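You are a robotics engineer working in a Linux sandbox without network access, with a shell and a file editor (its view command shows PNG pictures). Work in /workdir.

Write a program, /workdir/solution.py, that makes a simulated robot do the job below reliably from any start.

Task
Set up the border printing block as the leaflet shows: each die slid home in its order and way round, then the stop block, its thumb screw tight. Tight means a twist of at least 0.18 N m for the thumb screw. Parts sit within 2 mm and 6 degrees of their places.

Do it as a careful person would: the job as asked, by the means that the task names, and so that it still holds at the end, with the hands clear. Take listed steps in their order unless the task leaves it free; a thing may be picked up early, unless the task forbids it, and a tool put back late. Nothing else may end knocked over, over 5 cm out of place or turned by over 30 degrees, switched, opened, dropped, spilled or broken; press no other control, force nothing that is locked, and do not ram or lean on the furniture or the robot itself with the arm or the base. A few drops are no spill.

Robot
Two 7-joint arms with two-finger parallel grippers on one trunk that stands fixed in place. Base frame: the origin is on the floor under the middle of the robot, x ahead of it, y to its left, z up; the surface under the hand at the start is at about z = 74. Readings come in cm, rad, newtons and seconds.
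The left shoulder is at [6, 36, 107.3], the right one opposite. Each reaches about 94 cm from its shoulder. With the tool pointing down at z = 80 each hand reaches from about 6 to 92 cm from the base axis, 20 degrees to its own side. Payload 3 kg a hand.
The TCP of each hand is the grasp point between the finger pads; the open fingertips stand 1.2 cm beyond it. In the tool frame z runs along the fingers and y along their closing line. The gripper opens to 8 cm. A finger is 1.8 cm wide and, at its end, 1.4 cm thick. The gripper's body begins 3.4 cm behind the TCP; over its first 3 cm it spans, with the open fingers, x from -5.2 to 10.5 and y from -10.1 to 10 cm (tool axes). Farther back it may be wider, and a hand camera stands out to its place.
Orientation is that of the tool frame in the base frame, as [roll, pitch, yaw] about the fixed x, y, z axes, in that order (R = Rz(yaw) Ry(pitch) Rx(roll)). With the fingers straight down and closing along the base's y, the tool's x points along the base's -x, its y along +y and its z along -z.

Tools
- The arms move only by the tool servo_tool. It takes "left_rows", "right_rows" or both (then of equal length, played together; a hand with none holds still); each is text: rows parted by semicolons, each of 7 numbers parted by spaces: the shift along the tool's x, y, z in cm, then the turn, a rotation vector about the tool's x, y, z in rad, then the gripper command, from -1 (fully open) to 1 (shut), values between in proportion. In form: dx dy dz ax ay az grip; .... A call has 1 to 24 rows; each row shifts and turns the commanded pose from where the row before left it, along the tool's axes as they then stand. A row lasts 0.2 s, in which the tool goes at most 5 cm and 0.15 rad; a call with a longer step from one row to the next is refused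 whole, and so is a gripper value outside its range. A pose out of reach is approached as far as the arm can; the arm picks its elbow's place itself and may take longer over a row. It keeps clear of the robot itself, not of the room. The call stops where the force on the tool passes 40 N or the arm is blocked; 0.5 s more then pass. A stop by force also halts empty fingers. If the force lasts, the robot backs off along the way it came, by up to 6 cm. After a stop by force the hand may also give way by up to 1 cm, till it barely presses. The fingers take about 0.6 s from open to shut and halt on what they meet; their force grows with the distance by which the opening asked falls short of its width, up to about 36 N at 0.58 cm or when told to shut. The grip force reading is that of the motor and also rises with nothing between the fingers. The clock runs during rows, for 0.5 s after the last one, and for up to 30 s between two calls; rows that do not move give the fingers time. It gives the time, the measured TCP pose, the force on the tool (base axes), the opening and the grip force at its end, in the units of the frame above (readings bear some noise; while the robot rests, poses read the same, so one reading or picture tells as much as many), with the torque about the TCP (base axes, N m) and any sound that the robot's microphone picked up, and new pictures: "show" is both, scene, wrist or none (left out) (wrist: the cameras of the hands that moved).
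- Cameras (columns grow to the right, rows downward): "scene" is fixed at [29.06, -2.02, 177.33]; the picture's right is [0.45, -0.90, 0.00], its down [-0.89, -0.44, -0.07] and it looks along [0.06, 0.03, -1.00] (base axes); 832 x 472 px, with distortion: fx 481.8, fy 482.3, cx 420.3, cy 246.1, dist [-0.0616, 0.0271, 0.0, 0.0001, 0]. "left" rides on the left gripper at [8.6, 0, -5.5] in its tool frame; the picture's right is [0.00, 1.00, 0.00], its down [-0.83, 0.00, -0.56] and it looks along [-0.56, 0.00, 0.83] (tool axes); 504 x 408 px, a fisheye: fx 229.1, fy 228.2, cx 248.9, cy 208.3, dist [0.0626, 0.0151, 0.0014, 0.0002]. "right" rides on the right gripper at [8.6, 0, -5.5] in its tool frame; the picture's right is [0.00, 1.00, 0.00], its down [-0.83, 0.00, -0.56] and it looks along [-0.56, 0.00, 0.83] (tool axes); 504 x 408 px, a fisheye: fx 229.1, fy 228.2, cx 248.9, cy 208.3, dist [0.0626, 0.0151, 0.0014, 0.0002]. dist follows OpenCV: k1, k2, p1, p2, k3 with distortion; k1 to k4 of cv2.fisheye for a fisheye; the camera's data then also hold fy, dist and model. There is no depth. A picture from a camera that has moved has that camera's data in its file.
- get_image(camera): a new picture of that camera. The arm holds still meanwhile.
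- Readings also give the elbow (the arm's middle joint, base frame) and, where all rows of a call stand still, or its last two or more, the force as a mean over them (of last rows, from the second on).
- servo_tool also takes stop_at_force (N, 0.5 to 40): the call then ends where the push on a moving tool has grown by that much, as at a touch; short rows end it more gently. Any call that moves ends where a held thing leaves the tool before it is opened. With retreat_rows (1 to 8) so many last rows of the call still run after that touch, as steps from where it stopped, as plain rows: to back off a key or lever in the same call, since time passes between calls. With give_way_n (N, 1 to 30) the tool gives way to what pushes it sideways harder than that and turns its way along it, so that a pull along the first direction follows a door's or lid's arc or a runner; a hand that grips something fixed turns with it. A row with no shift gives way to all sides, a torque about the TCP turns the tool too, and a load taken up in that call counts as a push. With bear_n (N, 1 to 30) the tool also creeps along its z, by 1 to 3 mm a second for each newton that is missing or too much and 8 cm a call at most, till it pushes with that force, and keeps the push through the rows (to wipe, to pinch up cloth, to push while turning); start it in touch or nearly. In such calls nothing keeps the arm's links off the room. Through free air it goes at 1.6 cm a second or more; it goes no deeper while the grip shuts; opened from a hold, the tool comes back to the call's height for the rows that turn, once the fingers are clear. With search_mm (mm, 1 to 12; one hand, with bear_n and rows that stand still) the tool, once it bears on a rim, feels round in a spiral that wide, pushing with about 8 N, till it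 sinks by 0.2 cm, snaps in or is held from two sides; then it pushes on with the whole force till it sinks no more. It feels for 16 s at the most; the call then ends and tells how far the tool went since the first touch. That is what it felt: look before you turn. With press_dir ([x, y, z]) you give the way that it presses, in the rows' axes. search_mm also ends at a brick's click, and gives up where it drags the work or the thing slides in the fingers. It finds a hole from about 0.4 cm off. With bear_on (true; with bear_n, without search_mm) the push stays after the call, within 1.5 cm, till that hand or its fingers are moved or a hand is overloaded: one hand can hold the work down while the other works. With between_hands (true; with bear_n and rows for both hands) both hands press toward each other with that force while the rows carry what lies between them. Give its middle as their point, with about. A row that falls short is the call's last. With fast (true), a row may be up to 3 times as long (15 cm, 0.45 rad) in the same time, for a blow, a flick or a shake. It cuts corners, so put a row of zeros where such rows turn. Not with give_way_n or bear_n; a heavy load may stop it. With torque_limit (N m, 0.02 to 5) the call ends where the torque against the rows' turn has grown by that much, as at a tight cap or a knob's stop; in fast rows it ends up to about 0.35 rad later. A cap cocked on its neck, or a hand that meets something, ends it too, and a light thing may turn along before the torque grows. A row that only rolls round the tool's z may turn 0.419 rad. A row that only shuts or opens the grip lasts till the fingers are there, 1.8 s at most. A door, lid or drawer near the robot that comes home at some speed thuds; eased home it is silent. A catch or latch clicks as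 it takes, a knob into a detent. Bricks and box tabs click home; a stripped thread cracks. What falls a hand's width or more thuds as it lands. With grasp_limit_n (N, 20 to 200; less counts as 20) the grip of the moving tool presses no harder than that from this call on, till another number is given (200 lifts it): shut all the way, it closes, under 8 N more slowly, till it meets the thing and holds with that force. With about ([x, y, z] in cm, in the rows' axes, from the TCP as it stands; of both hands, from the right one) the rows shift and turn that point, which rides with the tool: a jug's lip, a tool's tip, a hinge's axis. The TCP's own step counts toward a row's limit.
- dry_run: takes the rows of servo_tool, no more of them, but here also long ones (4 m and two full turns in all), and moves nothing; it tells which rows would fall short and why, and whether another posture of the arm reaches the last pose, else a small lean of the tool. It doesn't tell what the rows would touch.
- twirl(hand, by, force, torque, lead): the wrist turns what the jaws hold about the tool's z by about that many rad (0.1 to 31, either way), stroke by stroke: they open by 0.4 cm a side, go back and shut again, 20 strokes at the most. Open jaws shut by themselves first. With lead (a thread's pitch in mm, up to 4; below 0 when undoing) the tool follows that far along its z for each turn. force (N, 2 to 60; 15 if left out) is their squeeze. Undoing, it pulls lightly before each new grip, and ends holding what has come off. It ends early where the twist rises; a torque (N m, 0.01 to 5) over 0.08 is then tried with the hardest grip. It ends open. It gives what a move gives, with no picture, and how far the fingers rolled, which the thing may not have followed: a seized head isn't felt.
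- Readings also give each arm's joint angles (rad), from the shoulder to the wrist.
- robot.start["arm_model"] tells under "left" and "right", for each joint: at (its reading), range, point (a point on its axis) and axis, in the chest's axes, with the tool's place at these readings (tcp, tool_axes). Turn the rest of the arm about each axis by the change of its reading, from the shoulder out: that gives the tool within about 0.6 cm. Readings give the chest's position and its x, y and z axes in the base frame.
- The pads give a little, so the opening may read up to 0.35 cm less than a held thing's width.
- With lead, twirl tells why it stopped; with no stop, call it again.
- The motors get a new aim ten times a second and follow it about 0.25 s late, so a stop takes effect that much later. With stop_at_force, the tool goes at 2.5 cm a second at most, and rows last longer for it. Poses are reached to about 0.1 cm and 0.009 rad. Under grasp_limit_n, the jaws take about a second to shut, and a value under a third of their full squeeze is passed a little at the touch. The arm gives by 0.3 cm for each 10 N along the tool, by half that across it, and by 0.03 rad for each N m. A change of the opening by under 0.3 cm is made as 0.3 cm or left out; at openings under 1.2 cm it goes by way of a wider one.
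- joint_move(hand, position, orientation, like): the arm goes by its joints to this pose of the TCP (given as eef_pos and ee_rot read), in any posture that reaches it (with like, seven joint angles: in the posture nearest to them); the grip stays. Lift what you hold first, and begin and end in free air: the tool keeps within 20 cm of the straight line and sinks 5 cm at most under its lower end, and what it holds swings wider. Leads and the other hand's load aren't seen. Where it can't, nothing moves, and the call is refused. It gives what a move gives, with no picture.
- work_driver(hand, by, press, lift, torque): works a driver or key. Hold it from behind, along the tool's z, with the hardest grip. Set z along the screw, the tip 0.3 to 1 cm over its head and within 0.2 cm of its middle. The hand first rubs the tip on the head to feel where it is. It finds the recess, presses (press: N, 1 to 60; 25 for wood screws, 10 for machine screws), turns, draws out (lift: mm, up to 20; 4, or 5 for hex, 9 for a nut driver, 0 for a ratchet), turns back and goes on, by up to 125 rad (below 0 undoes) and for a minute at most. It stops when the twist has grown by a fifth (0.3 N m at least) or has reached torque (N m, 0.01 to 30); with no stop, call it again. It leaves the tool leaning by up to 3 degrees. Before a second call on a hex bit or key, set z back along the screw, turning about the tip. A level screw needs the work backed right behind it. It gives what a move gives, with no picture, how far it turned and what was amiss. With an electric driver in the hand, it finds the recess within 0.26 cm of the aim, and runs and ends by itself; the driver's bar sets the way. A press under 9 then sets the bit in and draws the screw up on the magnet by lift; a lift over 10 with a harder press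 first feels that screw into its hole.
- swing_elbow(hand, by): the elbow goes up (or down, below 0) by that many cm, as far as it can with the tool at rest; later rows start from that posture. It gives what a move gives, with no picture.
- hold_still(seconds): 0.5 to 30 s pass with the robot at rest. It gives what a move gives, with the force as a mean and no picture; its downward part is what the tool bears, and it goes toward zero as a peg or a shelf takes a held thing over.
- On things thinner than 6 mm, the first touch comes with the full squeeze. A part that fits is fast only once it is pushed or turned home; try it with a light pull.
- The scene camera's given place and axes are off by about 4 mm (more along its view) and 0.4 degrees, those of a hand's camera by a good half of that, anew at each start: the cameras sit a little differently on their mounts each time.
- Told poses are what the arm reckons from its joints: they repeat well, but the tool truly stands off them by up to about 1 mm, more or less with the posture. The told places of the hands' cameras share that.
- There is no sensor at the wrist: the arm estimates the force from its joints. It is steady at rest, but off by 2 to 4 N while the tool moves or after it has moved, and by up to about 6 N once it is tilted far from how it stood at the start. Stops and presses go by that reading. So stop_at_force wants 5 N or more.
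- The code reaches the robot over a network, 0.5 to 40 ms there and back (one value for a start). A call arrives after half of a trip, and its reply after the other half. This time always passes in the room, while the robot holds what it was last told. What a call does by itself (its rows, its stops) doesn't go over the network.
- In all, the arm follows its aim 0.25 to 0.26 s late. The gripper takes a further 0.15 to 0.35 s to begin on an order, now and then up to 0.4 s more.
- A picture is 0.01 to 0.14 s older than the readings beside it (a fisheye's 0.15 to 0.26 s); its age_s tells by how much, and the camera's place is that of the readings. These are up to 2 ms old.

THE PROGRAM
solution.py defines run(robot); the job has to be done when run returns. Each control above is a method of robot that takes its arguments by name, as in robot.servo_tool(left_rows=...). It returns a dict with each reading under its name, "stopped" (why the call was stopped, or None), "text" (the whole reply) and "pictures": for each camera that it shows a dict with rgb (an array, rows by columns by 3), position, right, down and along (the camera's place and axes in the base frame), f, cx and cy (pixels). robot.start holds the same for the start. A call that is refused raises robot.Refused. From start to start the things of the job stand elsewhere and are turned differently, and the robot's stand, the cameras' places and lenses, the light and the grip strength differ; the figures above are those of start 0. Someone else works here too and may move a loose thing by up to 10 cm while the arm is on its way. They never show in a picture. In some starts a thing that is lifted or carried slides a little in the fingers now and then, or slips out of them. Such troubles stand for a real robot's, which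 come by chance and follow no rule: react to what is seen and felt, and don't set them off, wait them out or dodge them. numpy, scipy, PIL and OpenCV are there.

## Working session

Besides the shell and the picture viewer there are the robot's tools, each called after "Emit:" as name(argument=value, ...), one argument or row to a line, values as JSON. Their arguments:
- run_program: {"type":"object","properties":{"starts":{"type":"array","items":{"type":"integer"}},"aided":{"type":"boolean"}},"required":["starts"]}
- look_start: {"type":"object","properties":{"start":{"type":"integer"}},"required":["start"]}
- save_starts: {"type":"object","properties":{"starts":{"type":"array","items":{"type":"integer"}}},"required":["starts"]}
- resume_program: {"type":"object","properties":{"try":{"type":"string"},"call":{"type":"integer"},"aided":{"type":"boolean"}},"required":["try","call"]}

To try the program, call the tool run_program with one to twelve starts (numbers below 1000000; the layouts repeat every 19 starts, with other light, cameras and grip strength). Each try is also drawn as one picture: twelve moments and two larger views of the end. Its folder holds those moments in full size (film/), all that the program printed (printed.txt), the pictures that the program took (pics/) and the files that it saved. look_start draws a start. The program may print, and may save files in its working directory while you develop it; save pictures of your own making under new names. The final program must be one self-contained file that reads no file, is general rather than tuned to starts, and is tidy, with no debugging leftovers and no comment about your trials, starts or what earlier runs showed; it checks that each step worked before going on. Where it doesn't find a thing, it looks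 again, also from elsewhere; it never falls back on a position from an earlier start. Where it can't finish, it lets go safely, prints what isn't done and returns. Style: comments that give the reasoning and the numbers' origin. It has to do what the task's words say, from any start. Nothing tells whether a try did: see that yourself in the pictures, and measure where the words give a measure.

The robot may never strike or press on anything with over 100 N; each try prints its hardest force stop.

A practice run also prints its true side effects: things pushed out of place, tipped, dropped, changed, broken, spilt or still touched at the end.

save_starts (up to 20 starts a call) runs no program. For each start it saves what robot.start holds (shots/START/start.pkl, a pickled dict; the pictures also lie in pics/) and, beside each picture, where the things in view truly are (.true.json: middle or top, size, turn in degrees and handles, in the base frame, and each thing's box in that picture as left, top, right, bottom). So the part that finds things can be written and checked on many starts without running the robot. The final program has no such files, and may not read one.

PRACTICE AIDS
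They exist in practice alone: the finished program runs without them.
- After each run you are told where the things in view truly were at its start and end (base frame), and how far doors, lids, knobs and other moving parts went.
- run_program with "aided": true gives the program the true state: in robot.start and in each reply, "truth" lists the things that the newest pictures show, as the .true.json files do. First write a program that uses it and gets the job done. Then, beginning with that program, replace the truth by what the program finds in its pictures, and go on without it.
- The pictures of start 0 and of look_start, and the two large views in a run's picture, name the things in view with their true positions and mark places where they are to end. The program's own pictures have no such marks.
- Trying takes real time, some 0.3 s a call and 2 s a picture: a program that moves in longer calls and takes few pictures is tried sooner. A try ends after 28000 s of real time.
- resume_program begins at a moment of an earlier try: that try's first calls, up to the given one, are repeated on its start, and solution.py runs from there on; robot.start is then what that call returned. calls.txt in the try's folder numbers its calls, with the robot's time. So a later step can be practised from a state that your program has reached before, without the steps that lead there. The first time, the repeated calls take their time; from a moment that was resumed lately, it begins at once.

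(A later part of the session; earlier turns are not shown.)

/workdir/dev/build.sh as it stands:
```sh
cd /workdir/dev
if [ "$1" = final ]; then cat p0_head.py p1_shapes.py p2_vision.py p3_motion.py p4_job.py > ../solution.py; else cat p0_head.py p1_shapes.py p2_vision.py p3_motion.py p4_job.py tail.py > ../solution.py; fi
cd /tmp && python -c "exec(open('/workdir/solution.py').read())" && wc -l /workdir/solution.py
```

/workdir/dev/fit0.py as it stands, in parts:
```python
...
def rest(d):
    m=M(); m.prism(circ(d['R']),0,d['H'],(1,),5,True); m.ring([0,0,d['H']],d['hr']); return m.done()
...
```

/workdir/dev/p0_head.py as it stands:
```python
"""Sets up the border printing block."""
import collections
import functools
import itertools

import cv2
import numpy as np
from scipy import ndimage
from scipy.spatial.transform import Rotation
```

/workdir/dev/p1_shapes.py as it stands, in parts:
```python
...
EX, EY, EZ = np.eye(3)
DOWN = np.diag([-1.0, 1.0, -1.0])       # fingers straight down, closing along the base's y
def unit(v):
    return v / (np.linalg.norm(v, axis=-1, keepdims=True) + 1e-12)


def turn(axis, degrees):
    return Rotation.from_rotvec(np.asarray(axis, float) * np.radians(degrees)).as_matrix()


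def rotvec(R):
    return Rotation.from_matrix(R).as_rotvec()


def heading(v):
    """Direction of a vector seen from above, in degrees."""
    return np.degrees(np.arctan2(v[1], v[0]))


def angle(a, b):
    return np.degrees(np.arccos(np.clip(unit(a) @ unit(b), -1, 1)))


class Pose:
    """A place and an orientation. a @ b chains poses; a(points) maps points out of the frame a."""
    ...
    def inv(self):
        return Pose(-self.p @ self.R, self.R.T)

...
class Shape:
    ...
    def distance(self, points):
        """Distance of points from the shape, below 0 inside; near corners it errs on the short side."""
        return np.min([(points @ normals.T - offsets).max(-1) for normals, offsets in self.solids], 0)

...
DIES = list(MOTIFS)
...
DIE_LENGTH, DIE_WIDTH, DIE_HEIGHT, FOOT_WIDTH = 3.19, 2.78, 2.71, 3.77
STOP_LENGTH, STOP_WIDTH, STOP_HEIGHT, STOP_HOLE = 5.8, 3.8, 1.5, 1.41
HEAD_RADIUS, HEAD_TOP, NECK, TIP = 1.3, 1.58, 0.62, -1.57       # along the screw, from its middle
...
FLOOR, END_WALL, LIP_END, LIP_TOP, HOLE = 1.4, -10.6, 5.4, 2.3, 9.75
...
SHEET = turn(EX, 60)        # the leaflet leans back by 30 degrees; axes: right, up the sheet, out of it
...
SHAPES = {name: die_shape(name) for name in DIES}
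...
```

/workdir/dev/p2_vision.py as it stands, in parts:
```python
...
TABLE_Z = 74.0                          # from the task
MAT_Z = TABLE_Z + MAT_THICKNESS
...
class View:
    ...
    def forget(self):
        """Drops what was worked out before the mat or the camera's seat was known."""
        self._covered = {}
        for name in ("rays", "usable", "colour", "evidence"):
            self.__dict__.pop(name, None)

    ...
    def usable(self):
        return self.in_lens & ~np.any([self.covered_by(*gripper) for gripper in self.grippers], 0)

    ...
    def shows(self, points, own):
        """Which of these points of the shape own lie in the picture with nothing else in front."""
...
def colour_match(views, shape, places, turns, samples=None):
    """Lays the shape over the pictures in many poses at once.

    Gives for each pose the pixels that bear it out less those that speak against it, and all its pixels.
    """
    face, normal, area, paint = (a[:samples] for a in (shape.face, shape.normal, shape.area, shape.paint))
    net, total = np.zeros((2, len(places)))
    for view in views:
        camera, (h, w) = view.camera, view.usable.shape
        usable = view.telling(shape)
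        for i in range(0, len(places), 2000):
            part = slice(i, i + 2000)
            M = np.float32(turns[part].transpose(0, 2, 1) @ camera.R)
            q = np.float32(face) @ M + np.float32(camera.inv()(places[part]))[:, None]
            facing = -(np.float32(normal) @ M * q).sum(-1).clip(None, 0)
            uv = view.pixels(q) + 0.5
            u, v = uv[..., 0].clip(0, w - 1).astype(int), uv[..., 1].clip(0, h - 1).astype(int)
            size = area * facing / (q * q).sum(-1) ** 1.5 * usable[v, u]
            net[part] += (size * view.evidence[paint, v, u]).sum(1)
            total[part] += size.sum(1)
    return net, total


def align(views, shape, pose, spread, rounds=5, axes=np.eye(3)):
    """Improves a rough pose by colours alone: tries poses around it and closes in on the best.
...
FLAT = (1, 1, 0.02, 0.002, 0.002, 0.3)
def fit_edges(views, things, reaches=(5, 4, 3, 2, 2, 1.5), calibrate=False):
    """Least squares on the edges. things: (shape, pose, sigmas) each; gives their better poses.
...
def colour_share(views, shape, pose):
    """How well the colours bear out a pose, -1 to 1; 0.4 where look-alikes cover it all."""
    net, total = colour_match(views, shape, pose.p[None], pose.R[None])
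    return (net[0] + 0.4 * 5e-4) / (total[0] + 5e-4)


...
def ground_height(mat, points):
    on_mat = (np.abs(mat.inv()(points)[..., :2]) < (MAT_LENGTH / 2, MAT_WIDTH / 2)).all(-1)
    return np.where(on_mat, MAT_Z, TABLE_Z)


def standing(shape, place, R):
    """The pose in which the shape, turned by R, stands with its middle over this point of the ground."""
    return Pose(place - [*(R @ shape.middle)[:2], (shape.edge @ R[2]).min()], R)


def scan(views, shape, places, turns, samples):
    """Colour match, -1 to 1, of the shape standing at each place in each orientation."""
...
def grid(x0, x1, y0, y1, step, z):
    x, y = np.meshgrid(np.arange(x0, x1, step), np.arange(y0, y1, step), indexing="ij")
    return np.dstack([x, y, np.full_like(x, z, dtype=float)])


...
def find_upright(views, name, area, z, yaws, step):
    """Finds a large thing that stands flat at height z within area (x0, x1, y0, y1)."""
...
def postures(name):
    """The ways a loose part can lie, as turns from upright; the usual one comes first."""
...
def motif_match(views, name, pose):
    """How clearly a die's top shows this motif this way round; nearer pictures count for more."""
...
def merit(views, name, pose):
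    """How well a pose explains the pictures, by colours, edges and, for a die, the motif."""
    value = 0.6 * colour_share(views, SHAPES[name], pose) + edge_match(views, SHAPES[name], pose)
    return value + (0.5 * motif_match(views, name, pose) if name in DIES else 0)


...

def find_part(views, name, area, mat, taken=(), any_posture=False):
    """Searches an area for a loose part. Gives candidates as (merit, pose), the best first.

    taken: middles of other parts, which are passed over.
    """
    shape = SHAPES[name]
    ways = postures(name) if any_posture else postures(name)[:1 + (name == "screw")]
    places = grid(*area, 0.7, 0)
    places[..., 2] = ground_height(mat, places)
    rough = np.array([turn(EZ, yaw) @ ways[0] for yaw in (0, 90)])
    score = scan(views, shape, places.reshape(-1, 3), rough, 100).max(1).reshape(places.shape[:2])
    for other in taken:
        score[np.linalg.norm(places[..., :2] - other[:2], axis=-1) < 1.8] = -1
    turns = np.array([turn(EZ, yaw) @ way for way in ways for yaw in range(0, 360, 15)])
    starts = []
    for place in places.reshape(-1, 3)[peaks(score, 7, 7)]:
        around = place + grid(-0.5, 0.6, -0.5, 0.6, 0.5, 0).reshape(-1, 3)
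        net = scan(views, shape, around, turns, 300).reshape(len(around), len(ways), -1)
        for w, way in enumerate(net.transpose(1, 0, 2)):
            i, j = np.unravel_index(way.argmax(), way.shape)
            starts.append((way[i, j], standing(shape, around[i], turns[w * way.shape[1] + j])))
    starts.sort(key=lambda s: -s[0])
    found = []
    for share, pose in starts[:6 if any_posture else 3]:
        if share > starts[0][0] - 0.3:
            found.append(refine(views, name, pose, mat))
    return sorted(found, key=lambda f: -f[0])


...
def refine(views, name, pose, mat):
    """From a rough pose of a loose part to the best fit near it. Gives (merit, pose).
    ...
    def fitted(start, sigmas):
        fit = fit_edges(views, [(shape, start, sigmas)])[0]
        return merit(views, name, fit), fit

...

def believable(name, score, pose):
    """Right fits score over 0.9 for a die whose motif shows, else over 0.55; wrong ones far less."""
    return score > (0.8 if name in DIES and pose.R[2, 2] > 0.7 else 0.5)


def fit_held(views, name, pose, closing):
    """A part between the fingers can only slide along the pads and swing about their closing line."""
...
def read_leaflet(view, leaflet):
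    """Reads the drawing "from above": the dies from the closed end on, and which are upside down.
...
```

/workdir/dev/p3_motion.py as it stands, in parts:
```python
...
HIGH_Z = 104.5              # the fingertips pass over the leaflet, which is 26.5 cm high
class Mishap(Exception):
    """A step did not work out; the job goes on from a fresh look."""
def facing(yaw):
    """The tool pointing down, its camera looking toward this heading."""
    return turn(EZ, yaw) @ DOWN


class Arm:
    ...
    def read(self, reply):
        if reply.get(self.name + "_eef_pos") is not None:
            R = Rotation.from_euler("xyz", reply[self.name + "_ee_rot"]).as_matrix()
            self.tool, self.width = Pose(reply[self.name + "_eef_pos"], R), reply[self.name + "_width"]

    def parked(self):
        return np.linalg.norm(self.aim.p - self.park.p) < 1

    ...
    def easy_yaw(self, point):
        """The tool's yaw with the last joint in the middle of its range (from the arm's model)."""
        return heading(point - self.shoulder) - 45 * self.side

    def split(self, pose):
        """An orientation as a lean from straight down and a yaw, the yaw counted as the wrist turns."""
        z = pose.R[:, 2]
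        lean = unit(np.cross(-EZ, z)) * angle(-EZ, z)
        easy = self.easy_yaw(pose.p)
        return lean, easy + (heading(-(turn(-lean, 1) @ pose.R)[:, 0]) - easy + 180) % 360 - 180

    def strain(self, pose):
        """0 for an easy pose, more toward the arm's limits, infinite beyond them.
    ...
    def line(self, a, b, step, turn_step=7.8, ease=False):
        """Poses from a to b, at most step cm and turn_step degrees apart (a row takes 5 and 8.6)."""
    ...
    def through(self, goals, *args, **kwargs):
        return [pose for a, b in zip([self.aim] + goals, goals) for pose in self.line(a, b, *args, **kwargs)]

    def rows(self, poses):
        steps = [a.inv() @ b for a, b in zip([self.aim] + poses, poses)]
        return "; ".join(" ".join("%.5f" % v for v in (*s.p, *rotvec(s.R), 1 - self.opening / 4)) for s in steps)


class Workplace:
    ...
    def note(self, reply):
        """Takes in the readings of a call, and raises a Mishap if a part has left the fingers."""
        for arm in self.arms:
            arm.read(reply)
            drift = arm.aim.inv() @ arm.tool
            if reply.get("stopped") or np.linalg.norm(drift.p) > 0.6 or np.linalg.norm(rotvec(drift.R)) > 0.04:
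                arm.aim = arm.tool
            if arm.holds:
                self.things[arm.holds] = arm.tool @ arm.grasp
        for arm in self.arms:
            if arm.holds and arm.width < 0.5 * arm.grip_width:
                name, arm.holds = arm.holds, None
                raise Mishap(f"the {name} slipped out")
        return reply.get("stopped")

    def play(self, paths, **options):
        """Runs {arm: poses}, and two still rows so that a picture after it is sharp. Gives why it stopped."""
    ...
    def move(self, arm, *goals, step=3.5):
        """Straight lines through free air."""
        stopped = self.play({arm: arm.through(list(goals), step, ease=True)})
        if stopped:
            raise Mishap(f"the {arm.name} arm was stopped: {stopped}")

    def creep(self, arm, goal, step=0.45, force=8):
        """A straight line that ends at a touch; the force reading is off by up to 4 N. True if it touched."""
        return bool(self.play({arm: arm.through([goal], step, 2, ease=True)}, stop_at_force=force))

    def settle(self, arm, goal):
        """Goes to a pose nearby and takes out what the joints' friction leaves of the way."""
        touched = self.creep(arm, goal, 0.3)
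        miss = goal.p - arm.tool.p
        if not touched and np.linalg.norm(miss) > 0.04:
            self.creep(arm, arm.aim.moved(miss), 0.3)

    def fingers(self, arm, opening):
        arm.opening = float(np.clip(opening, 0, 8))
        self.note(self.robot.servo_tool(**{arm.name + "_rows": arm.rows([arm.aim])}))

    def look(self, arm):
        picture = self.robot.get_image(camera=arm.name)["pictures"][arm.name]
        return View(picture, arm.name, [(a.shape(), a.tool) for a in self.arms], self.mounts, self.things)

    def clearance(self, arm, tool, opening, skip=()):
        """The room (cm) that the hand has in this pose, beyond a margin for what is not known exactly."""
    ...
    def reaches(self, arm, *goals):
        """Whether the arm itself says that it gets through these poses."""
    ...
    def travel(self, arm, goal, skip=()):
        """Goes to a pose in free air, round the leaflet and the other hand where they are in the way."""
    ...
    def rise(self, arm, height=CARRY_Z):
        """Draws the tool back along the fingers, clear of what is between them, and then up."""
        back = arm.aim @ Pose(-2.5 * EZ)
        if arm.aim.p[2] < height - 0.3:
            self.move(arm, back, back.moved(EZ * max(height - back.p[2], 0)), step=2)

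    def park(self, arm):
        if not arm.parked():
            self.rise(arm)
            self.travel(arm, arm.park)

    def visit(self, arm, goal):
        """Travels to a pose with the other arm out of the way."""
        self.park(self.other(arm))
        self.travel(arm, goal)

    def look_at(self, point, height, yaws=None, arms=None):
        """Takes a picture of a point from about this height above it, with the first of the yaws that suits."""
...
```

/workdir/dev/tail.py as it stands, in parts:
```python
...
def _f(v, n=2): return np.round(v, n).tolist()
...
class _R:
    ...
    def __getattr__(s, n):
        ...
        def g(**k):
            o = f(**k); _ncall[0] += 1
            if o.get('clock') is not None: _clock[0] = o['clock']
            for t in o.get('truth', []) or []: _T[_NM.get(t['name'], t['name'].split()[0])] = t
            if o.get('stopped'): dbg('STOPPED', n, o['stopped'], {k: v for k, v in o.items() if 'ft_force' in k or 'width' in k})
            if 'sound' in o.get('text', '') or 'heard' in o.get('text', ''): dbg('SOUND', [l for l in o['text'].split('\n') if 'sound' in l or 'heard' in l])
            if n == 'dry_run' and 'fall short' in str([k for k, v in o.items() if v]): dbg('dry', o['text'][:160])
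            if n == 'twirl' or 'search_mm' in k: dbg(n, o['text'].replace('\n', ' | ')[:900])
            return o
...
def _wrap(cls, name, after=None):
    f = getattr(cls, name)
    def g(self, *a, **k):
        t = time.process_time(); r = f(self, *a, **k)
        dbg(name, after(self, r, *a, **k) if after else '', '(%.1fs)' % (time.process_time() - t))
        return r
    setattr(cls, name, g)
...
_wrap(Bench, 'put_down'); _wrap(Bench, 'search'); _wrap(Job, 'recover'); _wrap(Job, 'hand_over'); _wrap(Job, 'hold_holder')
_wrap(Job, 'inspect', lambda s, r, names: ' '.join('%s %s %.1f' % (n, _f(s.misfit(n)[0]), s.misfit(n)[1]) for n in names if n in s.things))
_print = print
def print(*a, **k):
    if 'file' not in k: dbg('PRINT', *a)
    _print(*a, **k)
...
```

```bash
cd /workdir; cp -r dev /tmp/dev_v1; python - <<'E'
p='dev/p2_vision.py'; s=open(p).read()
def rep(a,b,n=1):
    global s
    assert s.count(a)==n,(a,s.count(a))
    s=s.replace(a,b)
rep('''            size = area * facing / (q * q).sum(-1) ** 1.5 * usable[v, u]
''','''            size = area * facing / (q * q).sum(-1) ** 1.5 * usable[v, u]
            if len(places) == 1:        # for many poses it would take too long to ask what stands in front
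                size *= view.shows(Pose(places[0], turns[0])(face), shape)
''')
rep('''def believable(name, score, pose):
    """Right fits score over 0.9 for a die whose motif shows, else over 0.55; wrong ones far less."""
    return score > (0.8 if name in DIES and pose.R[2, 2] > 0.7 else 0.5)
''','''def fit_seated(views, name, holder, xs):
    """The best fit of a die or the stop block that stands on the holder's floor at about one of the xs."""
    shape, fits = SHAPES[name], []
    for yaw in (0, 180):
        starts = [holder @ standing(shape, np.array([x, 0, FLOOR]), turn(EZ, yaw)) for x in xs]
        net, _ = colour_match(views, shape, np.array([s.p for s in starts]), np.array([s.R for s in starts]))
        for i in np.argsort(-net, kind="stable")[:4]:
            fit = fit_edges(views, [(shape, starts[i], (0.3, 0.06, 0.03, 0.003, 0.003, 0.03))])[0]
            fits.append((merit(views, name, fit), fit))
    return max(fits, key=lambda fit: fit[0])


def believable(views, name, pose):
    """Whether the pictures bear out a pose. Right fits score over 0.55, and a motif in sight over 0.5."""
    if name in DIES and pose.R[2, 2] > 0.7:
        return merit(views, name, pose) > 0.65 and motif_match(views, name, pose) > 0.45
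    return merit(views, name, pose) > 0.5
''')
rep('''def find_part(views, name, area, mat, taken=(), any_posture=False):
    """Searches an area for a loose part. Gives candidates as (merit, pose), the best first.

    taken: middles of other parts, which are passed over.
    """
    shape = SHAPES[name]
    ways = postures(name) if any_posture else postures(name)[:1 + (name == "screw")]
    places = grid(*area, 0.7, 0)
    places[..., 2] = ground_height(mat, places)
    rough = np.array([turn(EZ, yaw) @ ways[0] for yaw in (0, 90)])
    score = scan(views, shape, places.reshape(-1, 3), rough, 100).max(1).reshape(places.shape[:2])
    for other in taken:
        score[np.linalg.norm(places[..., :2] - other[:2], axis=-1) < 1.8] = -1
''','''def top_height(things, points):
    """Height of the highest known thing under each point: what a part that fell there would rest on."""
    top = ground_height(things["mat"], points)
    for name, pose in things.items():
        if name not in ("mat", "leaflet"):
            near = np.linalg.norm(points[..., :2] - pose.p[:2], axis=-1) < SHAPES[name].high[0] + 2
            for z in np.arange(MAT_Z + 0.1, MAT_Z + 6, 0.2):
                probe = pose.inv()(points[near] * (1, 1, 0) + z * EZ)
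                top[near] = np.maximum(top[near], (z + 0.1) * (SHAPES[name].distance(probe) < 0))
    return top


def find_part(views, name, area, things, any_posture=False):
    """Searches an area for a loose part, among the other things. Gives candidates as (merit, pose)."""
    shape, mat = SHAPES[name], things["mat"]
    ways = postures(name) if any_posture else postures(name)[:1 + (name == "screw")]
    places = grid(*area, 0.7, 0)
    places[..., 2] = top_height(things, places)
    rough = np.array([turn(EZ, yaw) @ ways[0] for yaw in (0, 90)])
    score = scan(views, shape, places.reshape(-1, 3), rough, 100).max(1).reshape(places.shape[:2])
''')
rep('''            found.append(refine(views, name, pose, mat))
    return sorted(found, key=lambda f: -f[0])
''','''            found.append(refine(views, name, pose, mat))
    return found
''')
open(p,'w').write(s)

p='dev/p3_motion.py'; s=open(p).read()
rep('''        for arm in self.arms:
            if arm.holds and arm.width < 0.5 * arm.grip_width:
                name, arm.holds = arm.holds, None
                raise Mishap(f"the {name} slipped out")
        return reply.get("stopped")
''','''        stopped = reply.get("stopped") or ""
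        for arm in self.arms:
            said = "left the tool" in stopped and f"{self.other(arm).name} hand" not in stopped
            if arm.holds and (said or arm.width < 0.5 * arm.grip_width):
                name, arm.holds = arm.holds, None
                pose = self.things[name]        # it is looked for right under where it was
                self.things[name] = standing(SHAPES[name], np.r_[pose.p[:2], MAT_Z], pose.R)
                raise Mishap(f"the {name} slipped out")
        return stopped
''')
open(p,'w').write(s)
E
cat > dev/p4_job.py <<'E'


# --------------------------------------------------------------------------------------------------
# Finding, taking and putting down loose parts
# --------------------------------------------------------------------------------------------------

PARTS = DIES + ["stop", "screw"]
HOVER = 4.5     # cm behind a grasp: the fingertips clear the part, and the camera has it close

# tool: the tool's pose in the part's frame. direct: the part can go into the holder in this grasp.
Grasp = collections.namedtuple("Grasp", "tool width cost direct")
Plan = collections.namedtuple("Plan", "arm part grasp opening direct")


def tool_axes(closing, approach):
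    return np.column_stack([np.cross(closing, approach), closing, approach])


def grasps(name, pose):
    """The ways to take a part that lies in this pose, upright or leaning about the closing line."""
    down = -pose.R[2]
    if name == "screw" and abs(down[2]) < 0.7:
        # Lying: across the shank, 0.6 cm clear of the head, or else from end to end.
        across = unit(np.cross(down, EZ))
        seats = [(turn(EZ, roll) @ across, -0.9 * EZ, 0.25 + abs(roll) / 30, 0.54, abs(roll) / 15)
                 for roll in (0, 10, -10)] + [(EZ, 0 * EZ, 0.45, HEAD_TOP - TIP, 1)]
    elif name == "screw":
        # Standing on its head: by the shank. Standing in a hole: by the head's rim.
        seat = (-1.2 * EZ, 0, 0.54) if down[2] > 0 else (NECK * EZ, 1.35, 2 * HEAD_RADIUS)
        seats = [(turn(EZ, yaw) @ EY, *seat, 0) for yaw in range(0, 180, 45)]
    elif name == "stop":
        # The fingertips end 0.55 cm over its underside, and so over the bay's walls.
        seats = [(EY, 0 * EZ, 1.0, STOP_WIDTH, 0), (EX, 0 * EZ, 1.0, STOP_LENGTH, 0.5)]
    else:
        # The fingertips end 1.35 cm over its foot, and so 0.45 cm over the holder's lips.
        seats = [(EY, 1.85 * EZ, 0.7, DIE_WIDTH, 0), (EX, 1.6 * EZ, 0.7, DIE_LENGTH, 0.2)]
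    for (axis, point, back, width, cost), sign in itertools.product(seats, (1, -1)):
        if abs(axis @ down) > 0.7:
            continue
        faces = [a for a in (*np.eye(3), *-np.eye(3)) if abs(a @ axis) < 0.1]
        if name == "screw" and abs(down[2]) < 0.7:
            faces = [unit(down * (1, 1, 0))] if axis is EZ else [np.cross(EZ, axis), np.cross(axis, EZ)]
        square = max(faces, key=lambda a: a @ down)
        for lean in (0, 15, -15, 30, -30, 45, -45):
            R = tool_axes(sign * axis, turn(axis, lean) @ square)
            if name == "screw":     # the other hand needs the head free, and no camera beside it
                direct = lean == 0 and axis is not EZ and R[2, 0] < 0.5
            else:
                direct = abs(lean) <= 15 and axis is EY and square[2] < -0.5
            yield Grasp(Pose(point - R[:, 2] * (back + abs(lean) / 150), R), width, cost + abs(lean) / 12, direct)


def ways_down(name, grasp, tumbled):
    """Directions in a held part that may point up when it is put down, the best first.

    A die goes down upright, or leaning so little that it falls upright (it tips at 50 degrees). One
    that has tumbled and cannot be righted in one go is laid on its side.
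    """
    back, closing = -grasp.R[2], grasp.R[1]
    if name == "screw":
        return [unit(back * (1, 1, 0)) if abs(back[2]) < 0.8 else EZ * np.sign(back[2])]
    top = EZ * np.sign(back[2]) if name == "stop" else EZ
    return [turn(closing, lean) @ top for lean in [0, 15, -15, 30, -30] + [90, -90, 110, -110] * tumbled]


class Bench(Workplace):
    """Finds the things on the table and handles the loose ones."""

    def __init__(self, robot):
        super().__init__(robot)
        self.fitted = []        # the parts that are in their places

    def overview(self, nearer=0):
        """Both hands pass over the table side by side, above everything, and take eight pictures."""
        views = []
        for x, y in ((58, 10), (58, -10), (38, -10), (38, 10)):
            goals = {arm: Pose((x - nearer, y + 20 * arm.side, HIGH_Z), DOWN) for arm in self.arms}
            self.play({arm: arm.through([goal], 4, ease=True) for arm, goal in goals.items()})
            views += [self.look(arm) for arm in self.arms]
        self.play({arm: arm.through([arm.park], 4, ease=True) for arm in self.arms})
        return views

    def surroundings(self, point=None, reach=14):
        """The area (x0, x1, y0, y1) around a point, or the whole mat. The table ends 5 cm before the mat."""
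        rim = self.things["mat"](SHAPES["mat"].edge)
        corners = rim if point is None else np.array([point])
        (x0, y0, _), (x1, y1, _) = corners.min(0) - reach, corners.max(0) + reach
        x0 = max(x0, rim[:, 0].min() - 5)
        return x0, max(x1, x0 + reach), y0, y1

    def find_fixtures(self):
        """Finds the mat, the leaflet, the holder and the screw rest. Gives the pictures."""
        for nearer in (0, 6, -6):
            views = self.overview(nearer)
            self.things.clear()
            for name, z, yaws, step in (("mat", MAT_Z, range(0, 180, 10), 3),
                                        ("leaflet", TABLE_Z, range(-140, -35, 10), 2.5),
                                        ("holder", MAT_Z, range(0, 360, 15), 2),
                                        ("rest", MAT_Z, [0], 1.5)):
                area = (30, 80, -30, 30) if name == "mat" else self.surroundings(reach=24 * (name == "leaflet"))
                pose = find_upright(views, name, area, z, yaws, step)
                if pose is not None and colour_share(views, SHAPES[name], pose) > 0.15:
                    self.things[name] = pose
                if "mat" not in self.things:
                    break
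                if name == "mat":
                    for view in views:
                        view.forget()
            if {"leaflet", "holder"} <= set(self.things):
                return views
        raise Mishap("the mat, the leaflet or the holder is not to be seen")

    def in_holder(self, name):
        return self.things["holder"].inv() @ self.things[name]

    def seated(self, name):
        """Whether a die or the stop block stands on the holder's floor, in line with the channel."""
        if name not in self.things or name == "screw" or name in [arm.holds for arm in self.arms]:
            return False
        pose = self.in_holder(name)
        x, y, z = pose(SHAPES[name].low * EZ)
        return abs(x) < 11 and abs(y) < 0.3 and abs(z - FLOOR) < 0.3 and min(abs(pose.R[0, 0]), pose.R[2, 2]) > 0.99

    def track_holder(self, views, sigmas=FLAT, pushed=0):
        """Updates the holder's pose. pushed: how far it may have been shoved toward its closed end."""
        shape, old = SHAPES["holder"], self.things["holder"]
        last = Pose((*old.p[:2], MAT_Z), turn(EZ, heading(old.R[:, 0])))
        riders = {name: self.things.pop(name) for name in PARTS if name in self.fitted or self.seated(name)}

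        def rated(start):
            """Fits the holder from this start; what is in it goes along, and its motifs bear witness too."""
            self.things.update({name: start @ old.inv() @ pose for name, pose in riders.items()})
            fit = fit_edges(views, [(shape, start, sigmas)])[0]
            self.things.update({name: fit @ old.inv() @ pose for name, pose in riders.items()})
            return merit(views, "holder", fit), fit

        def best(fits):
            return max(fits, key=lambda fit: fit[0])

        self.things.update(riders)
        score, pose = rated(last)
        starts = [last @ Pose(-x * EX) for x in np.arange(0.4, pushed + 0.5, 0.4)]
        starts.append(align(views, shape, last, (0.5, 0.5, 0, 0, 0, 0.03)))
        score, pose = best([(score + 0.02, pose)] + [rated(start) for start in starts])
        if score < 0.5:
            for name in riders:
                del self.things[name]
            yaws = heading(last.R[:, 0]) + np.arange(-45, 50, 10)
            moved = find_upright(views, "holder", self.surroundings(last.p), MAT_Z, yaws, 1.5)
            if moved is not None:
                score, pose = best([(score + 0.05, pose), rated(moved)])
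        self.things["holder"] = pose if score > 0.35 else old
        self.things.update({name: self.things["holder"] @ old.inv() @ p for name, p in riders.items()})
        if score <= 0.35:
            raise Mishap("the holder is not where it was")
        return pose

    def calibrate(self, arm):
        """Finds how the camera sits on the hand, from how the holder seems to shift as the hand turns."""
        for _ in range(3):
            self.mounts[arm.name] = np.zeros(6)
            views, seen = [], []
            for yaw in (-80, 0, 80):
                point = self.things["holder"].p
                yaws = list(arm.easy_yaw(point) + yaw + np.array([0, 20, -20]))
                views.append(self.look_at(point + EZ * FLOOR, 10, yaws, [arm]))
                seen.append(self.track_holder(views[-1:], (1, 1, 0.5, 0.002, 0.002, 0.3)).p - EZ * MAT_Z)
            A = np.vstack([np.hstack([np.eye(3)[:, :2], -view.told.R]) for view in views])
            x = np.linalg.lstsq(A, np.concatenate(seen), rcond=0.05)[0]
            holder = Pose((*x[:2], MAT_Z), turn(EZ, heading(self.things["holder"].R[:, 0])))
            if np.abs(A @ x - np.concatenate(seen)).max() < 0.3:        # else it was moved meanwhile
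                self.mounts[arm.name][:3] = x[2:]
                self.things["holder"] = fit_edges(views, [(SHAPES["holder"], holder, FLAT)], calibrate=True)[0]
                return
        raise Mishap(f"the {arm.name} camera's pictures do not agree")

    def with_seated(self, name, views, fits):
        """Picks the best of a part's fits. Over the holder's channel it most likely stands in it."""
        score, pose = max(fits, key=lambda fit: fit[0])
        x, y, _ = self.things["holder"].inv()(pose(SHAPES[name].middle))
        if name != "screw" and abs(x) < 12 and abs(y) < 2:
            xs = x + np.array(sorted(np.arange(-1.5, 1.6, 0.3), key=abs))
            seated_score, seated = fit_seated(views, name, self.things["holder"], xs)
            if seated_score + 0.12 > score:
                return seated
        return pose

    def spot(self, name, views, area):
        """Searches pictures for a part, first as it usually lies, and notes it if it is there."""
        self.things.pop(name, None)
        for any_posture in (False, True):
            fits = find_part(views, name, area, self.things, any_posture)
            pose = self.with_seated(name, views, fits) if fits else None
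            if fits and believable(views, name, pose):
                self.things[name] = pose
                return True
        return False

    def survey(self, views=None):
        """Finds all the loose parts anew, over the whole table."""
        if views is None:
            for arm in self.arms:
                self.park(arm)
            views = self.overview()
            self.track_holder(views)
        loose = [name for name in PARTS if name not in self.fitted and not self.seated(name)]
        loose = [name for name in loose if name not in [arm.holds for arm in self.arms]]
        for name in loose:
            self.things.pop(name, None)
        for name in loose:
            self.spot(name, views, self.surroundings(reach=10))

    def search(self, name):
        """Looks for a lost part: over the whole table from above, then patch by patch from close by."""
        self.survey()
        for y, x in itertools.product((-10, 10), (-28, -9, 9, 28)):
            if name in self.things:
                return
            point = self.things["mat"]((x * np.sign(y), y, 0))
            views = [self.look_at(point, height, yaws) for height, yaws in ((14, None), (12, [90, -90, 0]))]
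            self.spot(name, views, self.surroundings(point, 20))
        if name not in self.things:
            raise Mishap(f"the {name} is not to be found")

    def track(self, name, views):
        """Updates a part's pose. False if it is no longer about where it was."""
        if np.linalg.norm(self.in_holder(name).p[1:]) < 6:
            self.track_holder(views[-1:])
        last = self.things[name]
        fits = [(-1, last)] if self.seated(name) else [refine(views, name, last, self.things["mat"])]
        pose = self.with_seated(name, views, fits)
        if believable(views[-1:], name, pose):
            self.things[name] = pose
            return True
        self.spot(name, views[-1:], self.surroundings(last.p))
        return False

    def free_place(self, arm, name, grasp, tumbled):
        """Where the tool can put a part down on the mat, in the clear and in reach of both hands."""
        others = [(SHAPES[n], pose.inv()) for n, pose in self.things.items() if n not in (name, "mat")]
        places = self.things["mat"](grid(-26, 27, -11.5, 12, 2.3, 0).reshape(-1, 3))
        room = np.min([shape.distance(back(places + EZ)) for shape, back in others], 0).clip(None, 8)
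        away = np.linalg.norm(places[:, :2] - (46, 0), axis=1)
        places = places[np.argsort(away - 4 * room)][:12]
        for up in ways_down(name, grasp, tumbled):
            up = grasp.R @ up
            if angle(up, -EZ) > 62:
                continue
            for place, yaw in itertools.product(places, (0, 45, -45, 90, -90)):
                R = facing(arm.easy_yaw(place) + yaw) @ turn(unit(np.cross(up, -EZ)), angle(up, -EZ))
                tool = standing(SHAPES[name], place + 0.05 * EZ, R @ grasp.R) @ grasp.inv()
                if arm.strain(tool) < 1.5 and self.clearance(arm, tool, 7, [name, "hand"]) > -0.05:
                    return tool
        return None

    def plan(self, name, onward):
        """Chooses the hand and the grasp. onward(arm, grasp): the tool's poses at the holder, or None.

        Where no grasp serves both here and there, the part is first put down in a better place.
        """
        lying, options = self.things[name], []
        for pose in [lying] + [lying @ Pose(R=turn(EZ, 180))] * (name == "sun"):
            for arm, grasp in itertools.product(self.arms, grasps(name, pose)):
                cost = arm.strain(pose @ grasp.tool) + grasp.cost + 0.4 * arm.parked()
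                later = onward(arm, grasp.tool) if grasp.direct else None
                if later is not None:
                    options.append((cost + max(map(arm.strain, later), default=0), arm, pose, grasp, later))
                options.append((cost + 6, arm, pose, grasp, None))
        for cost, arm, pose, grasp, later in sorted(options, key=lambda o: o[0]):
            tool, direct = pose @ grasp.tool, later is not None
            hover = tool @ Pose(-HOVER * EZ)
            if cost == np.inf or angle(tool.R[:, 2], -EZ) > 58:
                continue
            opening = next((w for w in (min(grasp.width + 2.4, 8), grasp.width + 1.2)
                            if min(self.clearance(arm, p, w, [name, "hand"]) for p in (tool, hover)) > 0), None)
            if opening is None:
                continue
            if not direct:
                later = [self.free_place(arm, name, grasp.tool.inv(), bool(pose.R[2, 2] < -0.5))]
                if later[0] is None:
                    continue
            self.park(self.other(arm))
            if self.reaches(arm, hover, tool, hover, *later):
                return Plan(arm, pose, grasp, opening, direct)
        return None

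    def approach(self, name, onward):
        """Measures a part from two sides and ends with a hand right over it. Gives the plan."""
        for _ in range(6):
            if name not in self.things:
                self.search(name)
            plan, yaws = self.plan(name, onward), None
            if plan:
                tool = plan.part @ plan.grasp.tool
                yaw = plan.arm.split(tool)[1]
                yaws = list(yaw + np.sign(plan.arm.easy_yaw(tool.p) - yaw + 1e-6) * np.array([50, 90, 20, -50, 140]))
            views = [self.look_at(self.things[name](SHAPES[name].middle), 11, yaws, plan and [plan.arm])]
            if not self.track(name, views):
                continue
            for _ in range(3):
                plan = self.plan(name, onward)
                if plan is None:
                    raise Mishap(f"no hand gets at the {name}")
                hover = plan.part @ plan.grasp.tool @ Pose(-HOVER * EZ)
                off = plan.arm.aim.inv() @ hover
                plan.arm.opening = plan.opening
                if len(views) > 1 and np.linalg.norm(off.p) < 1.5 and np.linalg.norm(rotvec(off.R)) < 0.3:
                    self.move(plan.arm, hover, step=1)
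                    return plan
                self.visit(plan.arm, hover)
                views.append(self.look(plan.arm))
                if not self.track(name, views):
                    break
        raise Mishap(f"the {name} does not stay where it is seen")

    def grip(self, arm, name, grasp):
        """Shuts the fingers. The pads give, so the opening reads up to 0.35 cm under the part's width."""
        self.fingers(arm, 0)
        if not -0.4 < arm.width - grasp.width < 0.2:
            self.fingers(arm, max(arm.width, grasp.width) + 1.2)
            raise Mishap(f"the fingers did not close on the {name}")
        arm.holds, arm.grasp, arm.grip_width = name, grasp.tool.inv(), arm.width
        self.things[name] = arm.tool @ arm.grasp

    def take(self, name, plan):
        tool = plan.part @ plan.grasp.tool
        if self.creep(plan.arm, tool) and np.linalg.norm(plan.arm.tool.p - tool.p) > 0.25:
            raise Mishap(f"the hand met something on its way down to the {name}")
        self.grip(plan.arm, name, plan.grasp)

    def check_grasp(self, arm):
        """Measures how the part sits in the fingers, as it may have slid. Gives the picture."""
        view = self.look(arm)
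        score, pose = fit_held([view], arm.holds, self.things[arm.holds], arm.tool.R)
        if score < 0.4:
            raise Mishap(f"the {arm.holds} sits badly in the fingers")
        self.things[arm.holds], arm.grasp = pose, arm.tool.inv() @ pose
        return view

    def let_go(self, arm):
        arm.holds = None
        self.fingers(arm, arm.width + 1.4)
        self.rise(arm)

    def put_down(self, arm):
        """Sets what the hand holds on a free part of the mat."""
        name = arm.holds
        tool = self.free_place(arm, name, arm.grasp, True)
        if tool is None:
            raise Mishap(f"there is no place to put the {name} down")
        self.visit(arm, tool.moved(EZ * 6))
        self.move(arm, tool.moved(EZ * 1.5), step=1.5)
        self.creep(arm, tool, 0.2, 6)
        self.let_go(arm)


# --------------------------------------------------------------------------------------------------
# The job
# --------------------------------------------------------------------------------------------------

BAY = 8.2                           # where a die is set into the bay, 1.2 cm short of the lips
STOP_PLACE = HOLE - STOP_HOLE       # its hole over the thread; it then just touches the lips
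SCREW_SEAT = FLOOR + STOP_HEIGHT - NECK     # the screw's middle with its head on the stop block
BY_HEAD = Grasp(Pose((NECK + 1.35) * EZ, DOWN), 2 * HEAD_RADIUS, 0, True)


class Job(Bench):
    def __init__(self, robot):
        super().__init__(robot)
        self.places = {}        # each part's place in the holder's frame
        self.tight = False

    def prepare(self):
        views = self.find_fixtures()
        for arm in self.arms:
            self.calibrate(arm)
        for slot, (name, flipped) in enumerate(self.read_order()):
            self.places[name] = Pose((END_WALL + (slot + 0.5) * DIE_LENGTH, 0, FLOOR), turn(EZ, 180 * flipped))
        self.places["stop"] = Pose((STOP_PLACE, 0, FLOOR + STOP_HEIGHT / 2))
        self.places["screw"] = Pose((HOLE, 0, SCREW_SEAT))
        for view in views:
            view.forget()
        self.survey(views)

    def read_order(self):
        for height, yaw in ((13, 0), (17, 20), (11, -20), (20, 0)):
            leaflet = self.things["leaflet"]
            facing_it = heading(leaflet.R[:, 1]) + yaw
            view = self.look_at(leaflet(SHEET @ (9, 4.85, 0)), height, [facing_it])
            order = read_leaflet(view, leaflet)
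            if order:
                print("The leaflet shows:", ", ".join(n + " (upside down)" * flipped for n, flipped in order))
                return order
        raise Mishap("the leaflet cannot be read")

    def misfit(self, name):
        """How far a part is from its place: the shift in the holder's axes (cm) and the turn (degrees)."""
        pose, place = self.in_holder(name), self.places[name]
        turned = angle(pose.R[:, 2], EZ)
        if name != "screw":
            along = angle(pose.R[:, 0], place.R[:, 0])
            turned = max(turned, min(along, 180 - along) if name == "sun" else along)
        return pose.p - place.p, turned

    def is_home(self, name):
        """The task allows 2 mm and 6 degrees."""
        if name not in self.things or name in [arm.holds for arm in self.arms]:
            return False
        shift, turned = self.misfit(name)
        return np.abs(shift).max() < 0.2 and turned < 6 and (self.tight or name != "screw")

    def sight(self, arm, pushed=0):
        """Measures the held part and the holder in one picture, so that the camera's errors cancel."""
        view = self.check_grasp(arm)
        self.track_holder([view], pushed=pushed)
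        return view

    def lower(self, arm, place):
        """Brings the held part over a place in the bay and sets it down there."""
        def aligned(height):
            return (self.things["holder"] @ place @ arm.grasp.inv()).moved(EZ * height)

        for height, go in ((4.3, self.visit), (1.5, self.move)):        # over the dies; then over the lips
            for _ in range(3):
                go(arm, aligned(height))
                self.sight(arm)
                if np.linalg.norm(aligned(height).p - arm.tool.p) < 0.6:
                    break
        if self.clearance(arm, aligned(0), arm.width + 0.8, [arm.holds]) < -0.1:
            raise Mishap(f"the {arm.holds} has slid too far in the fingers")
        self.settle(arm, aligned(0.7))
        self.creep(arm, arm.aim.moved(EZ * -0.67), 0.15, 6)
        if arm.tool.p[2] - aligned(0).p[2] > 0.25:
            raise Mishap(f"the {arm.holds} does not go down into the bay")

    def inspect(self, name):
        """Looks at the holder from above and measures a part in it."""
        point = (self.things[name].p + self.things["holder"].p) / 2
        arm = min(self.arms, key=Arm.parked)
        view = self.look_at(point, 10, [arm.split(arm.aim)[1], arm.easy_yaw(point)], [arm])
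        self.track_holder([view], pushed=0.4)
        self.track(name, [view])

    def fit_die(self, name):
        place = self.places[name]
        bay = Pose((BAY, 0, FLOOR), place.R)

        def ready():
            return self.seated(name) and self.misfit(name)[1] < 10

        def onward(arm, tool):
            return [self.things["holder"] @ stop @ tool for stop in ([place] if ready() else [bay, place])]

        plan = self.approach(name, onward)
        arm, sliding = plan.arm, ready() and plan.direct
        if self.seated(name) and not sliding and self.in_holder(name).p[0] < LIP_END + DIE_LENGTH / 2:
            raise Mishap(f"no hand can slide the {name} on")
        self.take(name, plan)
        if not sliding:
            self.rise(arm)
            self.check_grasp(arm)
            if not plan.direct:
                return self.put_down(arm)
            self.lower(arm, bay)
            # Let go and gripped anew, the die stands flat on the floor however it hung in the fingers.
            arm.holds = None
            self.fingers(arm, DIE_WIDTH + 0.7)
            self.creep(arm, self.things["holder"] @ bay @ plan.grasp.tool, 0.3)
            self.grip(arm, name, plan.grasp)
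        self.slide(arm, place)
        self.let_go(arm)
        self.inspect(name)

    def slide(self, arm, place):
        """Slides the held die along the channel and 2 mm beyond its place.

        The holder is loose and gives way to 1 N, so neither the end nor a jam can be felt. The 2 mm
        shove it along, which makes sure of the end, and pictures on the way show a jam.
        """
        self.sight(arm)
        for _ in range(8):
            holder, die = self.things["holder"], self.in_holder(arm.holds)
            now = holder.inv() @ arm.tool
            askew = (heading(die.R[:, 0]) + 90) % 180 - 90
            self.settle(arm, holder @ Pose(now.p - die.p * EY, turn(EZ, -askew) @ now.R))
            left = die.p[0] - place.p[0] + 0.2
            stretch = min(left, 3.4 if die.p[0] > LIP_END else 7.5)
            if self.creep(arm, arm.aim.moved(-holder.R[:, 0] * stretch), 0.45, 16):
                raise Mishap(f"the {arm.holds} sticks in the channel")
            if stretch == left:
                return
            self.sight(arm, pushed=stretch)
            if (holder.inv() @ self.things["holder"]).p[0] < -0.8:
                raise Mishap(f"the {arm.holds} drags the holder along")

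    def fit_stop(self, name):
        place = self.places[name]
        plan = self.approach(name, lambda arm, tool: [self.things["holder"] @ place @ tool])
        arm = plan.arm
        self.take(name, plan)
        self.rise(arm)
        self.check_grasp(arm)
        if not plan.direct:
            return self.put_down(arm)
        # It goes down 3.5 mm clear of the last die and is then pushed up to it.
        self.lower(arm, place.moved(0.35 * EX))
        self.creep(arm, arm.aim.moved(self.things["holder"].R[:, 0] * -0.48), 0.15, 12)
        self.let_go(arm)
        self.inspect(name)

    def hand_over(self, giver, taker):
        """The giver, holding the shank, offers the head; the taker grips it along its fingers."""
        lean = 90 - angle(giver.grasp.R[:, 2], EZ) / 2      # both lean alike, cameras down and outward

        def offering(height):
            x, y, _ = self.things["holder"].p
            R = turn(EX, -giver.side * lean) @ facing(-90 * giver.side)
            return Pose((x - 10, np.clip(y, -4, 4), height) - R @ giver.grasp.p, R)

        def meeting(screw):
            axis, level = screw.R[:, 2], facing(-90 * taker.side)[:, 1]
            return Pose(screw(BY_HEAD.tool.p), tool_axes(unit(level - axis * (level @ axis)), -axis))

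        offers = [offering(z) for z in np.arange(MAT_Z + 7, MAT_Z + 22, 1.5)]
        offer = next((o for o in offers if self.clearance(giver, o, 1) > 0.8
                      and self.clearance(taker, meeting(o @ giver.grasp), 5, ["hand", "screw"]) > 0.8), offers[-1])
        self.visit(giver, offer)
        self.check_grasp(giver)
        taker.opening = 5
        self.travel(taker, meeting(self.things["screw"]) @ Pose(-9 * EZ))
        self.move(taker, meeting(self.things["screw"]) @ Pose(-2.2 * EZ), step=1.5)
        self.check_grasp(giver)
        sigmas = (0.2, 0.2, 0.15, 0.02, 0.02, 0.01)
        screw = fit_edges([self.look(taker)], [(SHAPES["screw"], self.things["screw"], sigmas)])[0]
        self.move(taker, meeting(screw) @ Pose(-2 * EZ), step=1)
        self.creep(taker, meeting(screw), 0.3)
        self.grip(taker, "screw", BY_HEAD)
        giver.holds = None
        self.fingers(giver, 2.5)
        self.move(giver, giver.aim @ Pose(-2.5 * EZ), (giver.aim @ Pose(-8 * EZ)).moved(EY * 4 * giver.side), step=2)
        self.park(giver)

    def hold_holder(self, arm):
        """Grips the holder at its closed end, the camera outward, so that it cannot turn with the screw."""
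        arm.opening = 8
        seat = Pose((-10, 0, 1.75), DOWN)
        self.travel(arm, (self.things["holder"] @ seat).moved(EZ * 6.5))
        self.track_holder([self.look(arm)])
        self.move(arm, (self.things["holder"] @ seat).moved(EZ * 4), step=1.5)
        self.creep(arm, self.things["holder"] @ seat)
        self.fingers(arm, 0)
        if abs(arm.width - 5.6) > 0.4:
            raise Mishap("the fingers did not close on the holder")

    def fit_screw(self, name):
        driver = min(self.arms, key=lambda arm: -arm.side * self.things["holder"].R[1, 0])
        helper = self.other(driver)

        def onward(arm, tool):
            return [] if (arm is driver) == (tool.p[2] > NECK) else None

        plan = self.approach(name, onward)
        self.take(name, plan)
        self.rise(plan.arm)
        self.check_grasp(plan.arm)
        if not plan.direct:
            return self.put_down(plan.arm)
        if plan.arm is helper:
            self.hand_over(helper, driver)
        self.check_grasp(driver)

        def over_hole(hole, depth):
            """The tool's pose that has the screw upright, its tip this deep under the stop block's top."""
            R = self.things["holder"].R @ turn(EZ, 180) @ DOWN
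            axis = R @ driver.grasp.R[:, 2]
            R = turn(unit(np.cross(axis, EZ)), angle(axis, EZ)) @ R
            return Pose(np.r_[hole[:2], MAT_Z + FLOOR + STOP_HEIGHT - depth] - R @ driver.grasp(TIP * EZ), R)

        def stop_hole():
            return self.things["stop"](STOP_HOLE * EX)

        self.visit(driver, over_hole(stop_hole(), -3))
        self.hold_holder(helper)
        for depth in (-3, -0.7):
            self.move(driver, over_hole(stop_hole(), depth), step=1)
            view = self.sight(driver)
            sigmas = (0.1, 0.1, 0.03, 0.003, 0.003, 0.03)
            self.things["stop"] = fit_edges([view], [(SHAPES["stop"], self.things["stop"], sigmas)])[0]
        self.settle(driver, over_hole(stop_hole(), -0.35))
        self.creep(driver, driver.aim.moved(-1.1 * EZ), 0.15, 6)
        print("depth", over_hole(stop_hole(), 0).p[2] - driver.tool.p[2])
        if over_hole(stop_hole(), 0).p[2] - driver.tool.p[2] < 0.4:
            self.note(self.robot.servo_tool(**{driver.name + "_rows": driver.rows([driver.aim] * 3)}, bear_n=8, search_mm=3))
            driver.aim = driver.tool
        self.creep(driver, over_hole(self.things["holder"](HOLE * EX), STOP_HEIGHT + 0.4), 0.15, 6)
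        print("depth", over_hole(stop_hole(), 0).p[2] - driver.tool.p[2])
        driver.holds = None
        for _ in range(6):
            stopped = self.note(self.robot.twirl(hand=driver.name, by=12.5, force=15, torque=0.3, lead=1.0))
            driver.aim, driver.opening = driver.tool, driver.width
            print(stopped, driver.tool.p.round(2))
            if "torque" in stopped:
                self.tight = True
                break
        self.things[name] = self.things["holder"] @ self.places[name]
        self.let_go(driver)
        self.let_go(helper)
        self.park(helper)
        self.inspect(name)

    def recover(self):
        """After a mishap: frees the hands and lifts them clear."""
        for arm in self.arms:
            if arm.holds and self.things[arm.holds].p[2] > MAT_Z + FLOOR + 1:
                self.rise(arm)
                self.put_down(arm)
            else:
                self.let_go(arm)

    def run(self):
        self.prepare()
        for name in self.places:
            step = self.fit_die if name in DIES else self.fit_stop if name == "stop" else self.fit_screw
            for _ in range(8):
                try:
                    step(name)
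                except Mishap as mishap:
                    print("Trying again:", mishap)
                    self.recover()
                if self.is_home(name):
                    self.fitted.append(name)
                    break
            else:
                return
        for arm in self.arms:
            self.park(arm)


def run(robot):
    Job(robot).run()
E
python - <<'E'
p='/workdir/dev/tail.py'; s=open(p).read()
s=s.replace('''_wrap(Job, 'inspect', lambda s, r, names: ' '.join('%s %s %.1f' % (n, _f(s.misfit(n)[0]), s.misfit(n)[1]) for n in names if n in s.things))''','''_wrap(Job, 'inspect', lambda s, r, n: n in s.things and '%s %s %.1f' % (n, _f(s.misfit(n)[0]), s.misfit(n)[1]))''')
s=s.replace('''{k: v for k, v in o.items() if 'ft_force' in k or 'width' in k})''','''[v for k, v in o.items() if 'ft_force' in k or 'width' in k])''').replace("o['stopped'], [v","o['stopped'][:90], [v")
open(p,'w').write(s)
E
sh dev/build.sh
```

```text
1767 /workdir/solution.py
```

Emit:
run_program(
  starts=[0,3],
  aided=true,
)

```text
start 0: the program ran to its end; ended at 781 s after 497 calls; force stops 0; side effects: none; picture: runs/010_start0/film.png
truly, at the start (base frame, cm): lotus die middle [48.3, -21.5, 76.2], turned 141.0 degrees; fish die middle [40.9, 16.7, 76.2], turned -114.0 degrees; elephant die middle [39.7, -26.4, 76.2], turned 4.0 degrees; leaf die middle [39.2, 1.3, 76.2], turned -129.0 degrees; sun die middle [48.0, 25.8, 76.2], turned 96.0 degrees; stop block middle [63.3, -25.0, 75.5], turned -121.0 degrees; thumb screw middle [38.6, 8.4, 76.1], turned -86.0 degrees; printing block leaflet middle [80.4, -2.1, 87.3], turned -93.0 degrees; die holder middle [49.5, 1.0, 76.0], turned -90.0 degrees; grey project board middle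 [46.5, 1.0, 74.4], turned -90.0 degrees; screw rest middle [39.5, 29.0, 75.7], turned -90.0 degrees
truly, at the end (base frame, cm): lotus die middle [49.5, 11.1, 77.6], turned -90.0 degrees; fish die middle [49.5, 7.9, 77.6], turned -90.0 degrees; elephant die middle [49.5, 4.7, 77.6], turned -90.0 degrees; leaf die middle [49.5, 1.5, 77.6], turned -90.0 degrees; sun die middle [49.5, -1.7, 77.6], turned 90.0 degrees; stop block middle [49.5, -6.2, 76.9], turned -90.0 degrees; thumb screw middle [37.5, -1.0, 76.1], turned 4.0 degrees; grey project board middle [46.5, 1.0, 74.4], turned -90.0 degrees; die holder middle [49.5, 2.1, 76.0], turned -90.0 degrees; screw rest middle [39.5, 29.0, 75.7], turned -90.0 degrees; printing block leaflet middle [80.4, -2.1, 87.3], turned -93.0 degrees
The leaflet shows: lotus, fish, elephant, leaf, sun
Trying again: the stop slipped out
clock 781.0 calls 497 views 96

start 3: the program ran to its end; ended at 1263 s after 698 calls; force stops 1, the hardest at 40 N; side effects: none; picture: runs/010_start3/film.png
truly, at the start (base frame, cm): lotus die middle [38.2, -35.6, 76.2], turned -104.0 degrees; fish die middle [29.3, 9.9, 76.1], turned -82.0 degrees; elephant die middle [44.2, -25.6, 76.2], turned 155.0 degrees; leaf die middle [38.1, 9.4, 76.2], turned -120.0 degrees; sun die middle [57.4, -3.3, 76.2], turned 117.0 degrees; stop block middle [56.7, -31.5, 75.5], turned -156.0 degrees; thumb screw middle [59.4, 5.1, 76.1], turned 83.0 degrees; die holder middle [49.5, -4.0, 76.0], turned -90.0 degrees; grey project board middle [46.5, -4.0, 74.4], turned -90.0 degrees; screw rest middle [39.5, 24.0, 75.7], turned -90.0 degrees; printing block leaflet middle [78.2, -5.2, 87.3], turned -84.0 degrees
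truly, at the end (base frame, cm): lotus die middle [52.0, -12.0, 77.6], turned 131.0 degrees; fish die middle [49.9, -9.7, 77.6], turned 131.0 degrees; elephant die middle [47.7, -7.3, 77.6], turned 131.0 degrees; leaf die middle [45.6, -4.9, 77.6], turned 131.0 degrees; sun die middle [43.5, -2.4, 77.6], turned -49.0 degrees; stop block middle [40.5, 0.9, 76.9], turned 132.0 degrees; thumb screw middle [39.6, 2.1, 77.4], turned 152.0 degrees; grey project board middle [46.5, -4.0, 74.4], turned -90.0 degrees; die holder middle [46.0, -5.3, 76.0], turned 131.0 degrees; screw rest middle [39.5, 24.0, 75.7], turned -90.0 degrees; printing block leaflet middle [78.2, -5.2, 87.3], turned -84.0 degrees
The leaflet shows: lotus, fish, elephant, leaf, sun
depth 0.7044871040854019
depth 1.5644871040854014
 [ 49.19 -12.04  80.11]
the force on the tool passed its limit at 40 N (the readings are from after the stop); the commanded pose is now the measured one [ 49.06 -11.86  80.39]
the jaws are shut, and hold nothing [ 49.06 -11.86  80.4 ]
the jaws are shut, and hold nothing [ 49.06 -11.85  80.4 ]
the jaws are shut, and hold nothing [ 49.06 -11.85  80.4 ]
the jaws are shut, and hold nothing [ 49.06 -11.86  80.4 ]
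Trying again: no hand gets at the screw
Trying again: the holder is not where it was
Trying again: the holder is not where it was
Trying again: the holder is not where it was
Trying again: the holder is not where it was
Trying again: the holder is not where it was
Trying again: the holder is not where it was
clock 1262.9 calls 698 views 156
```

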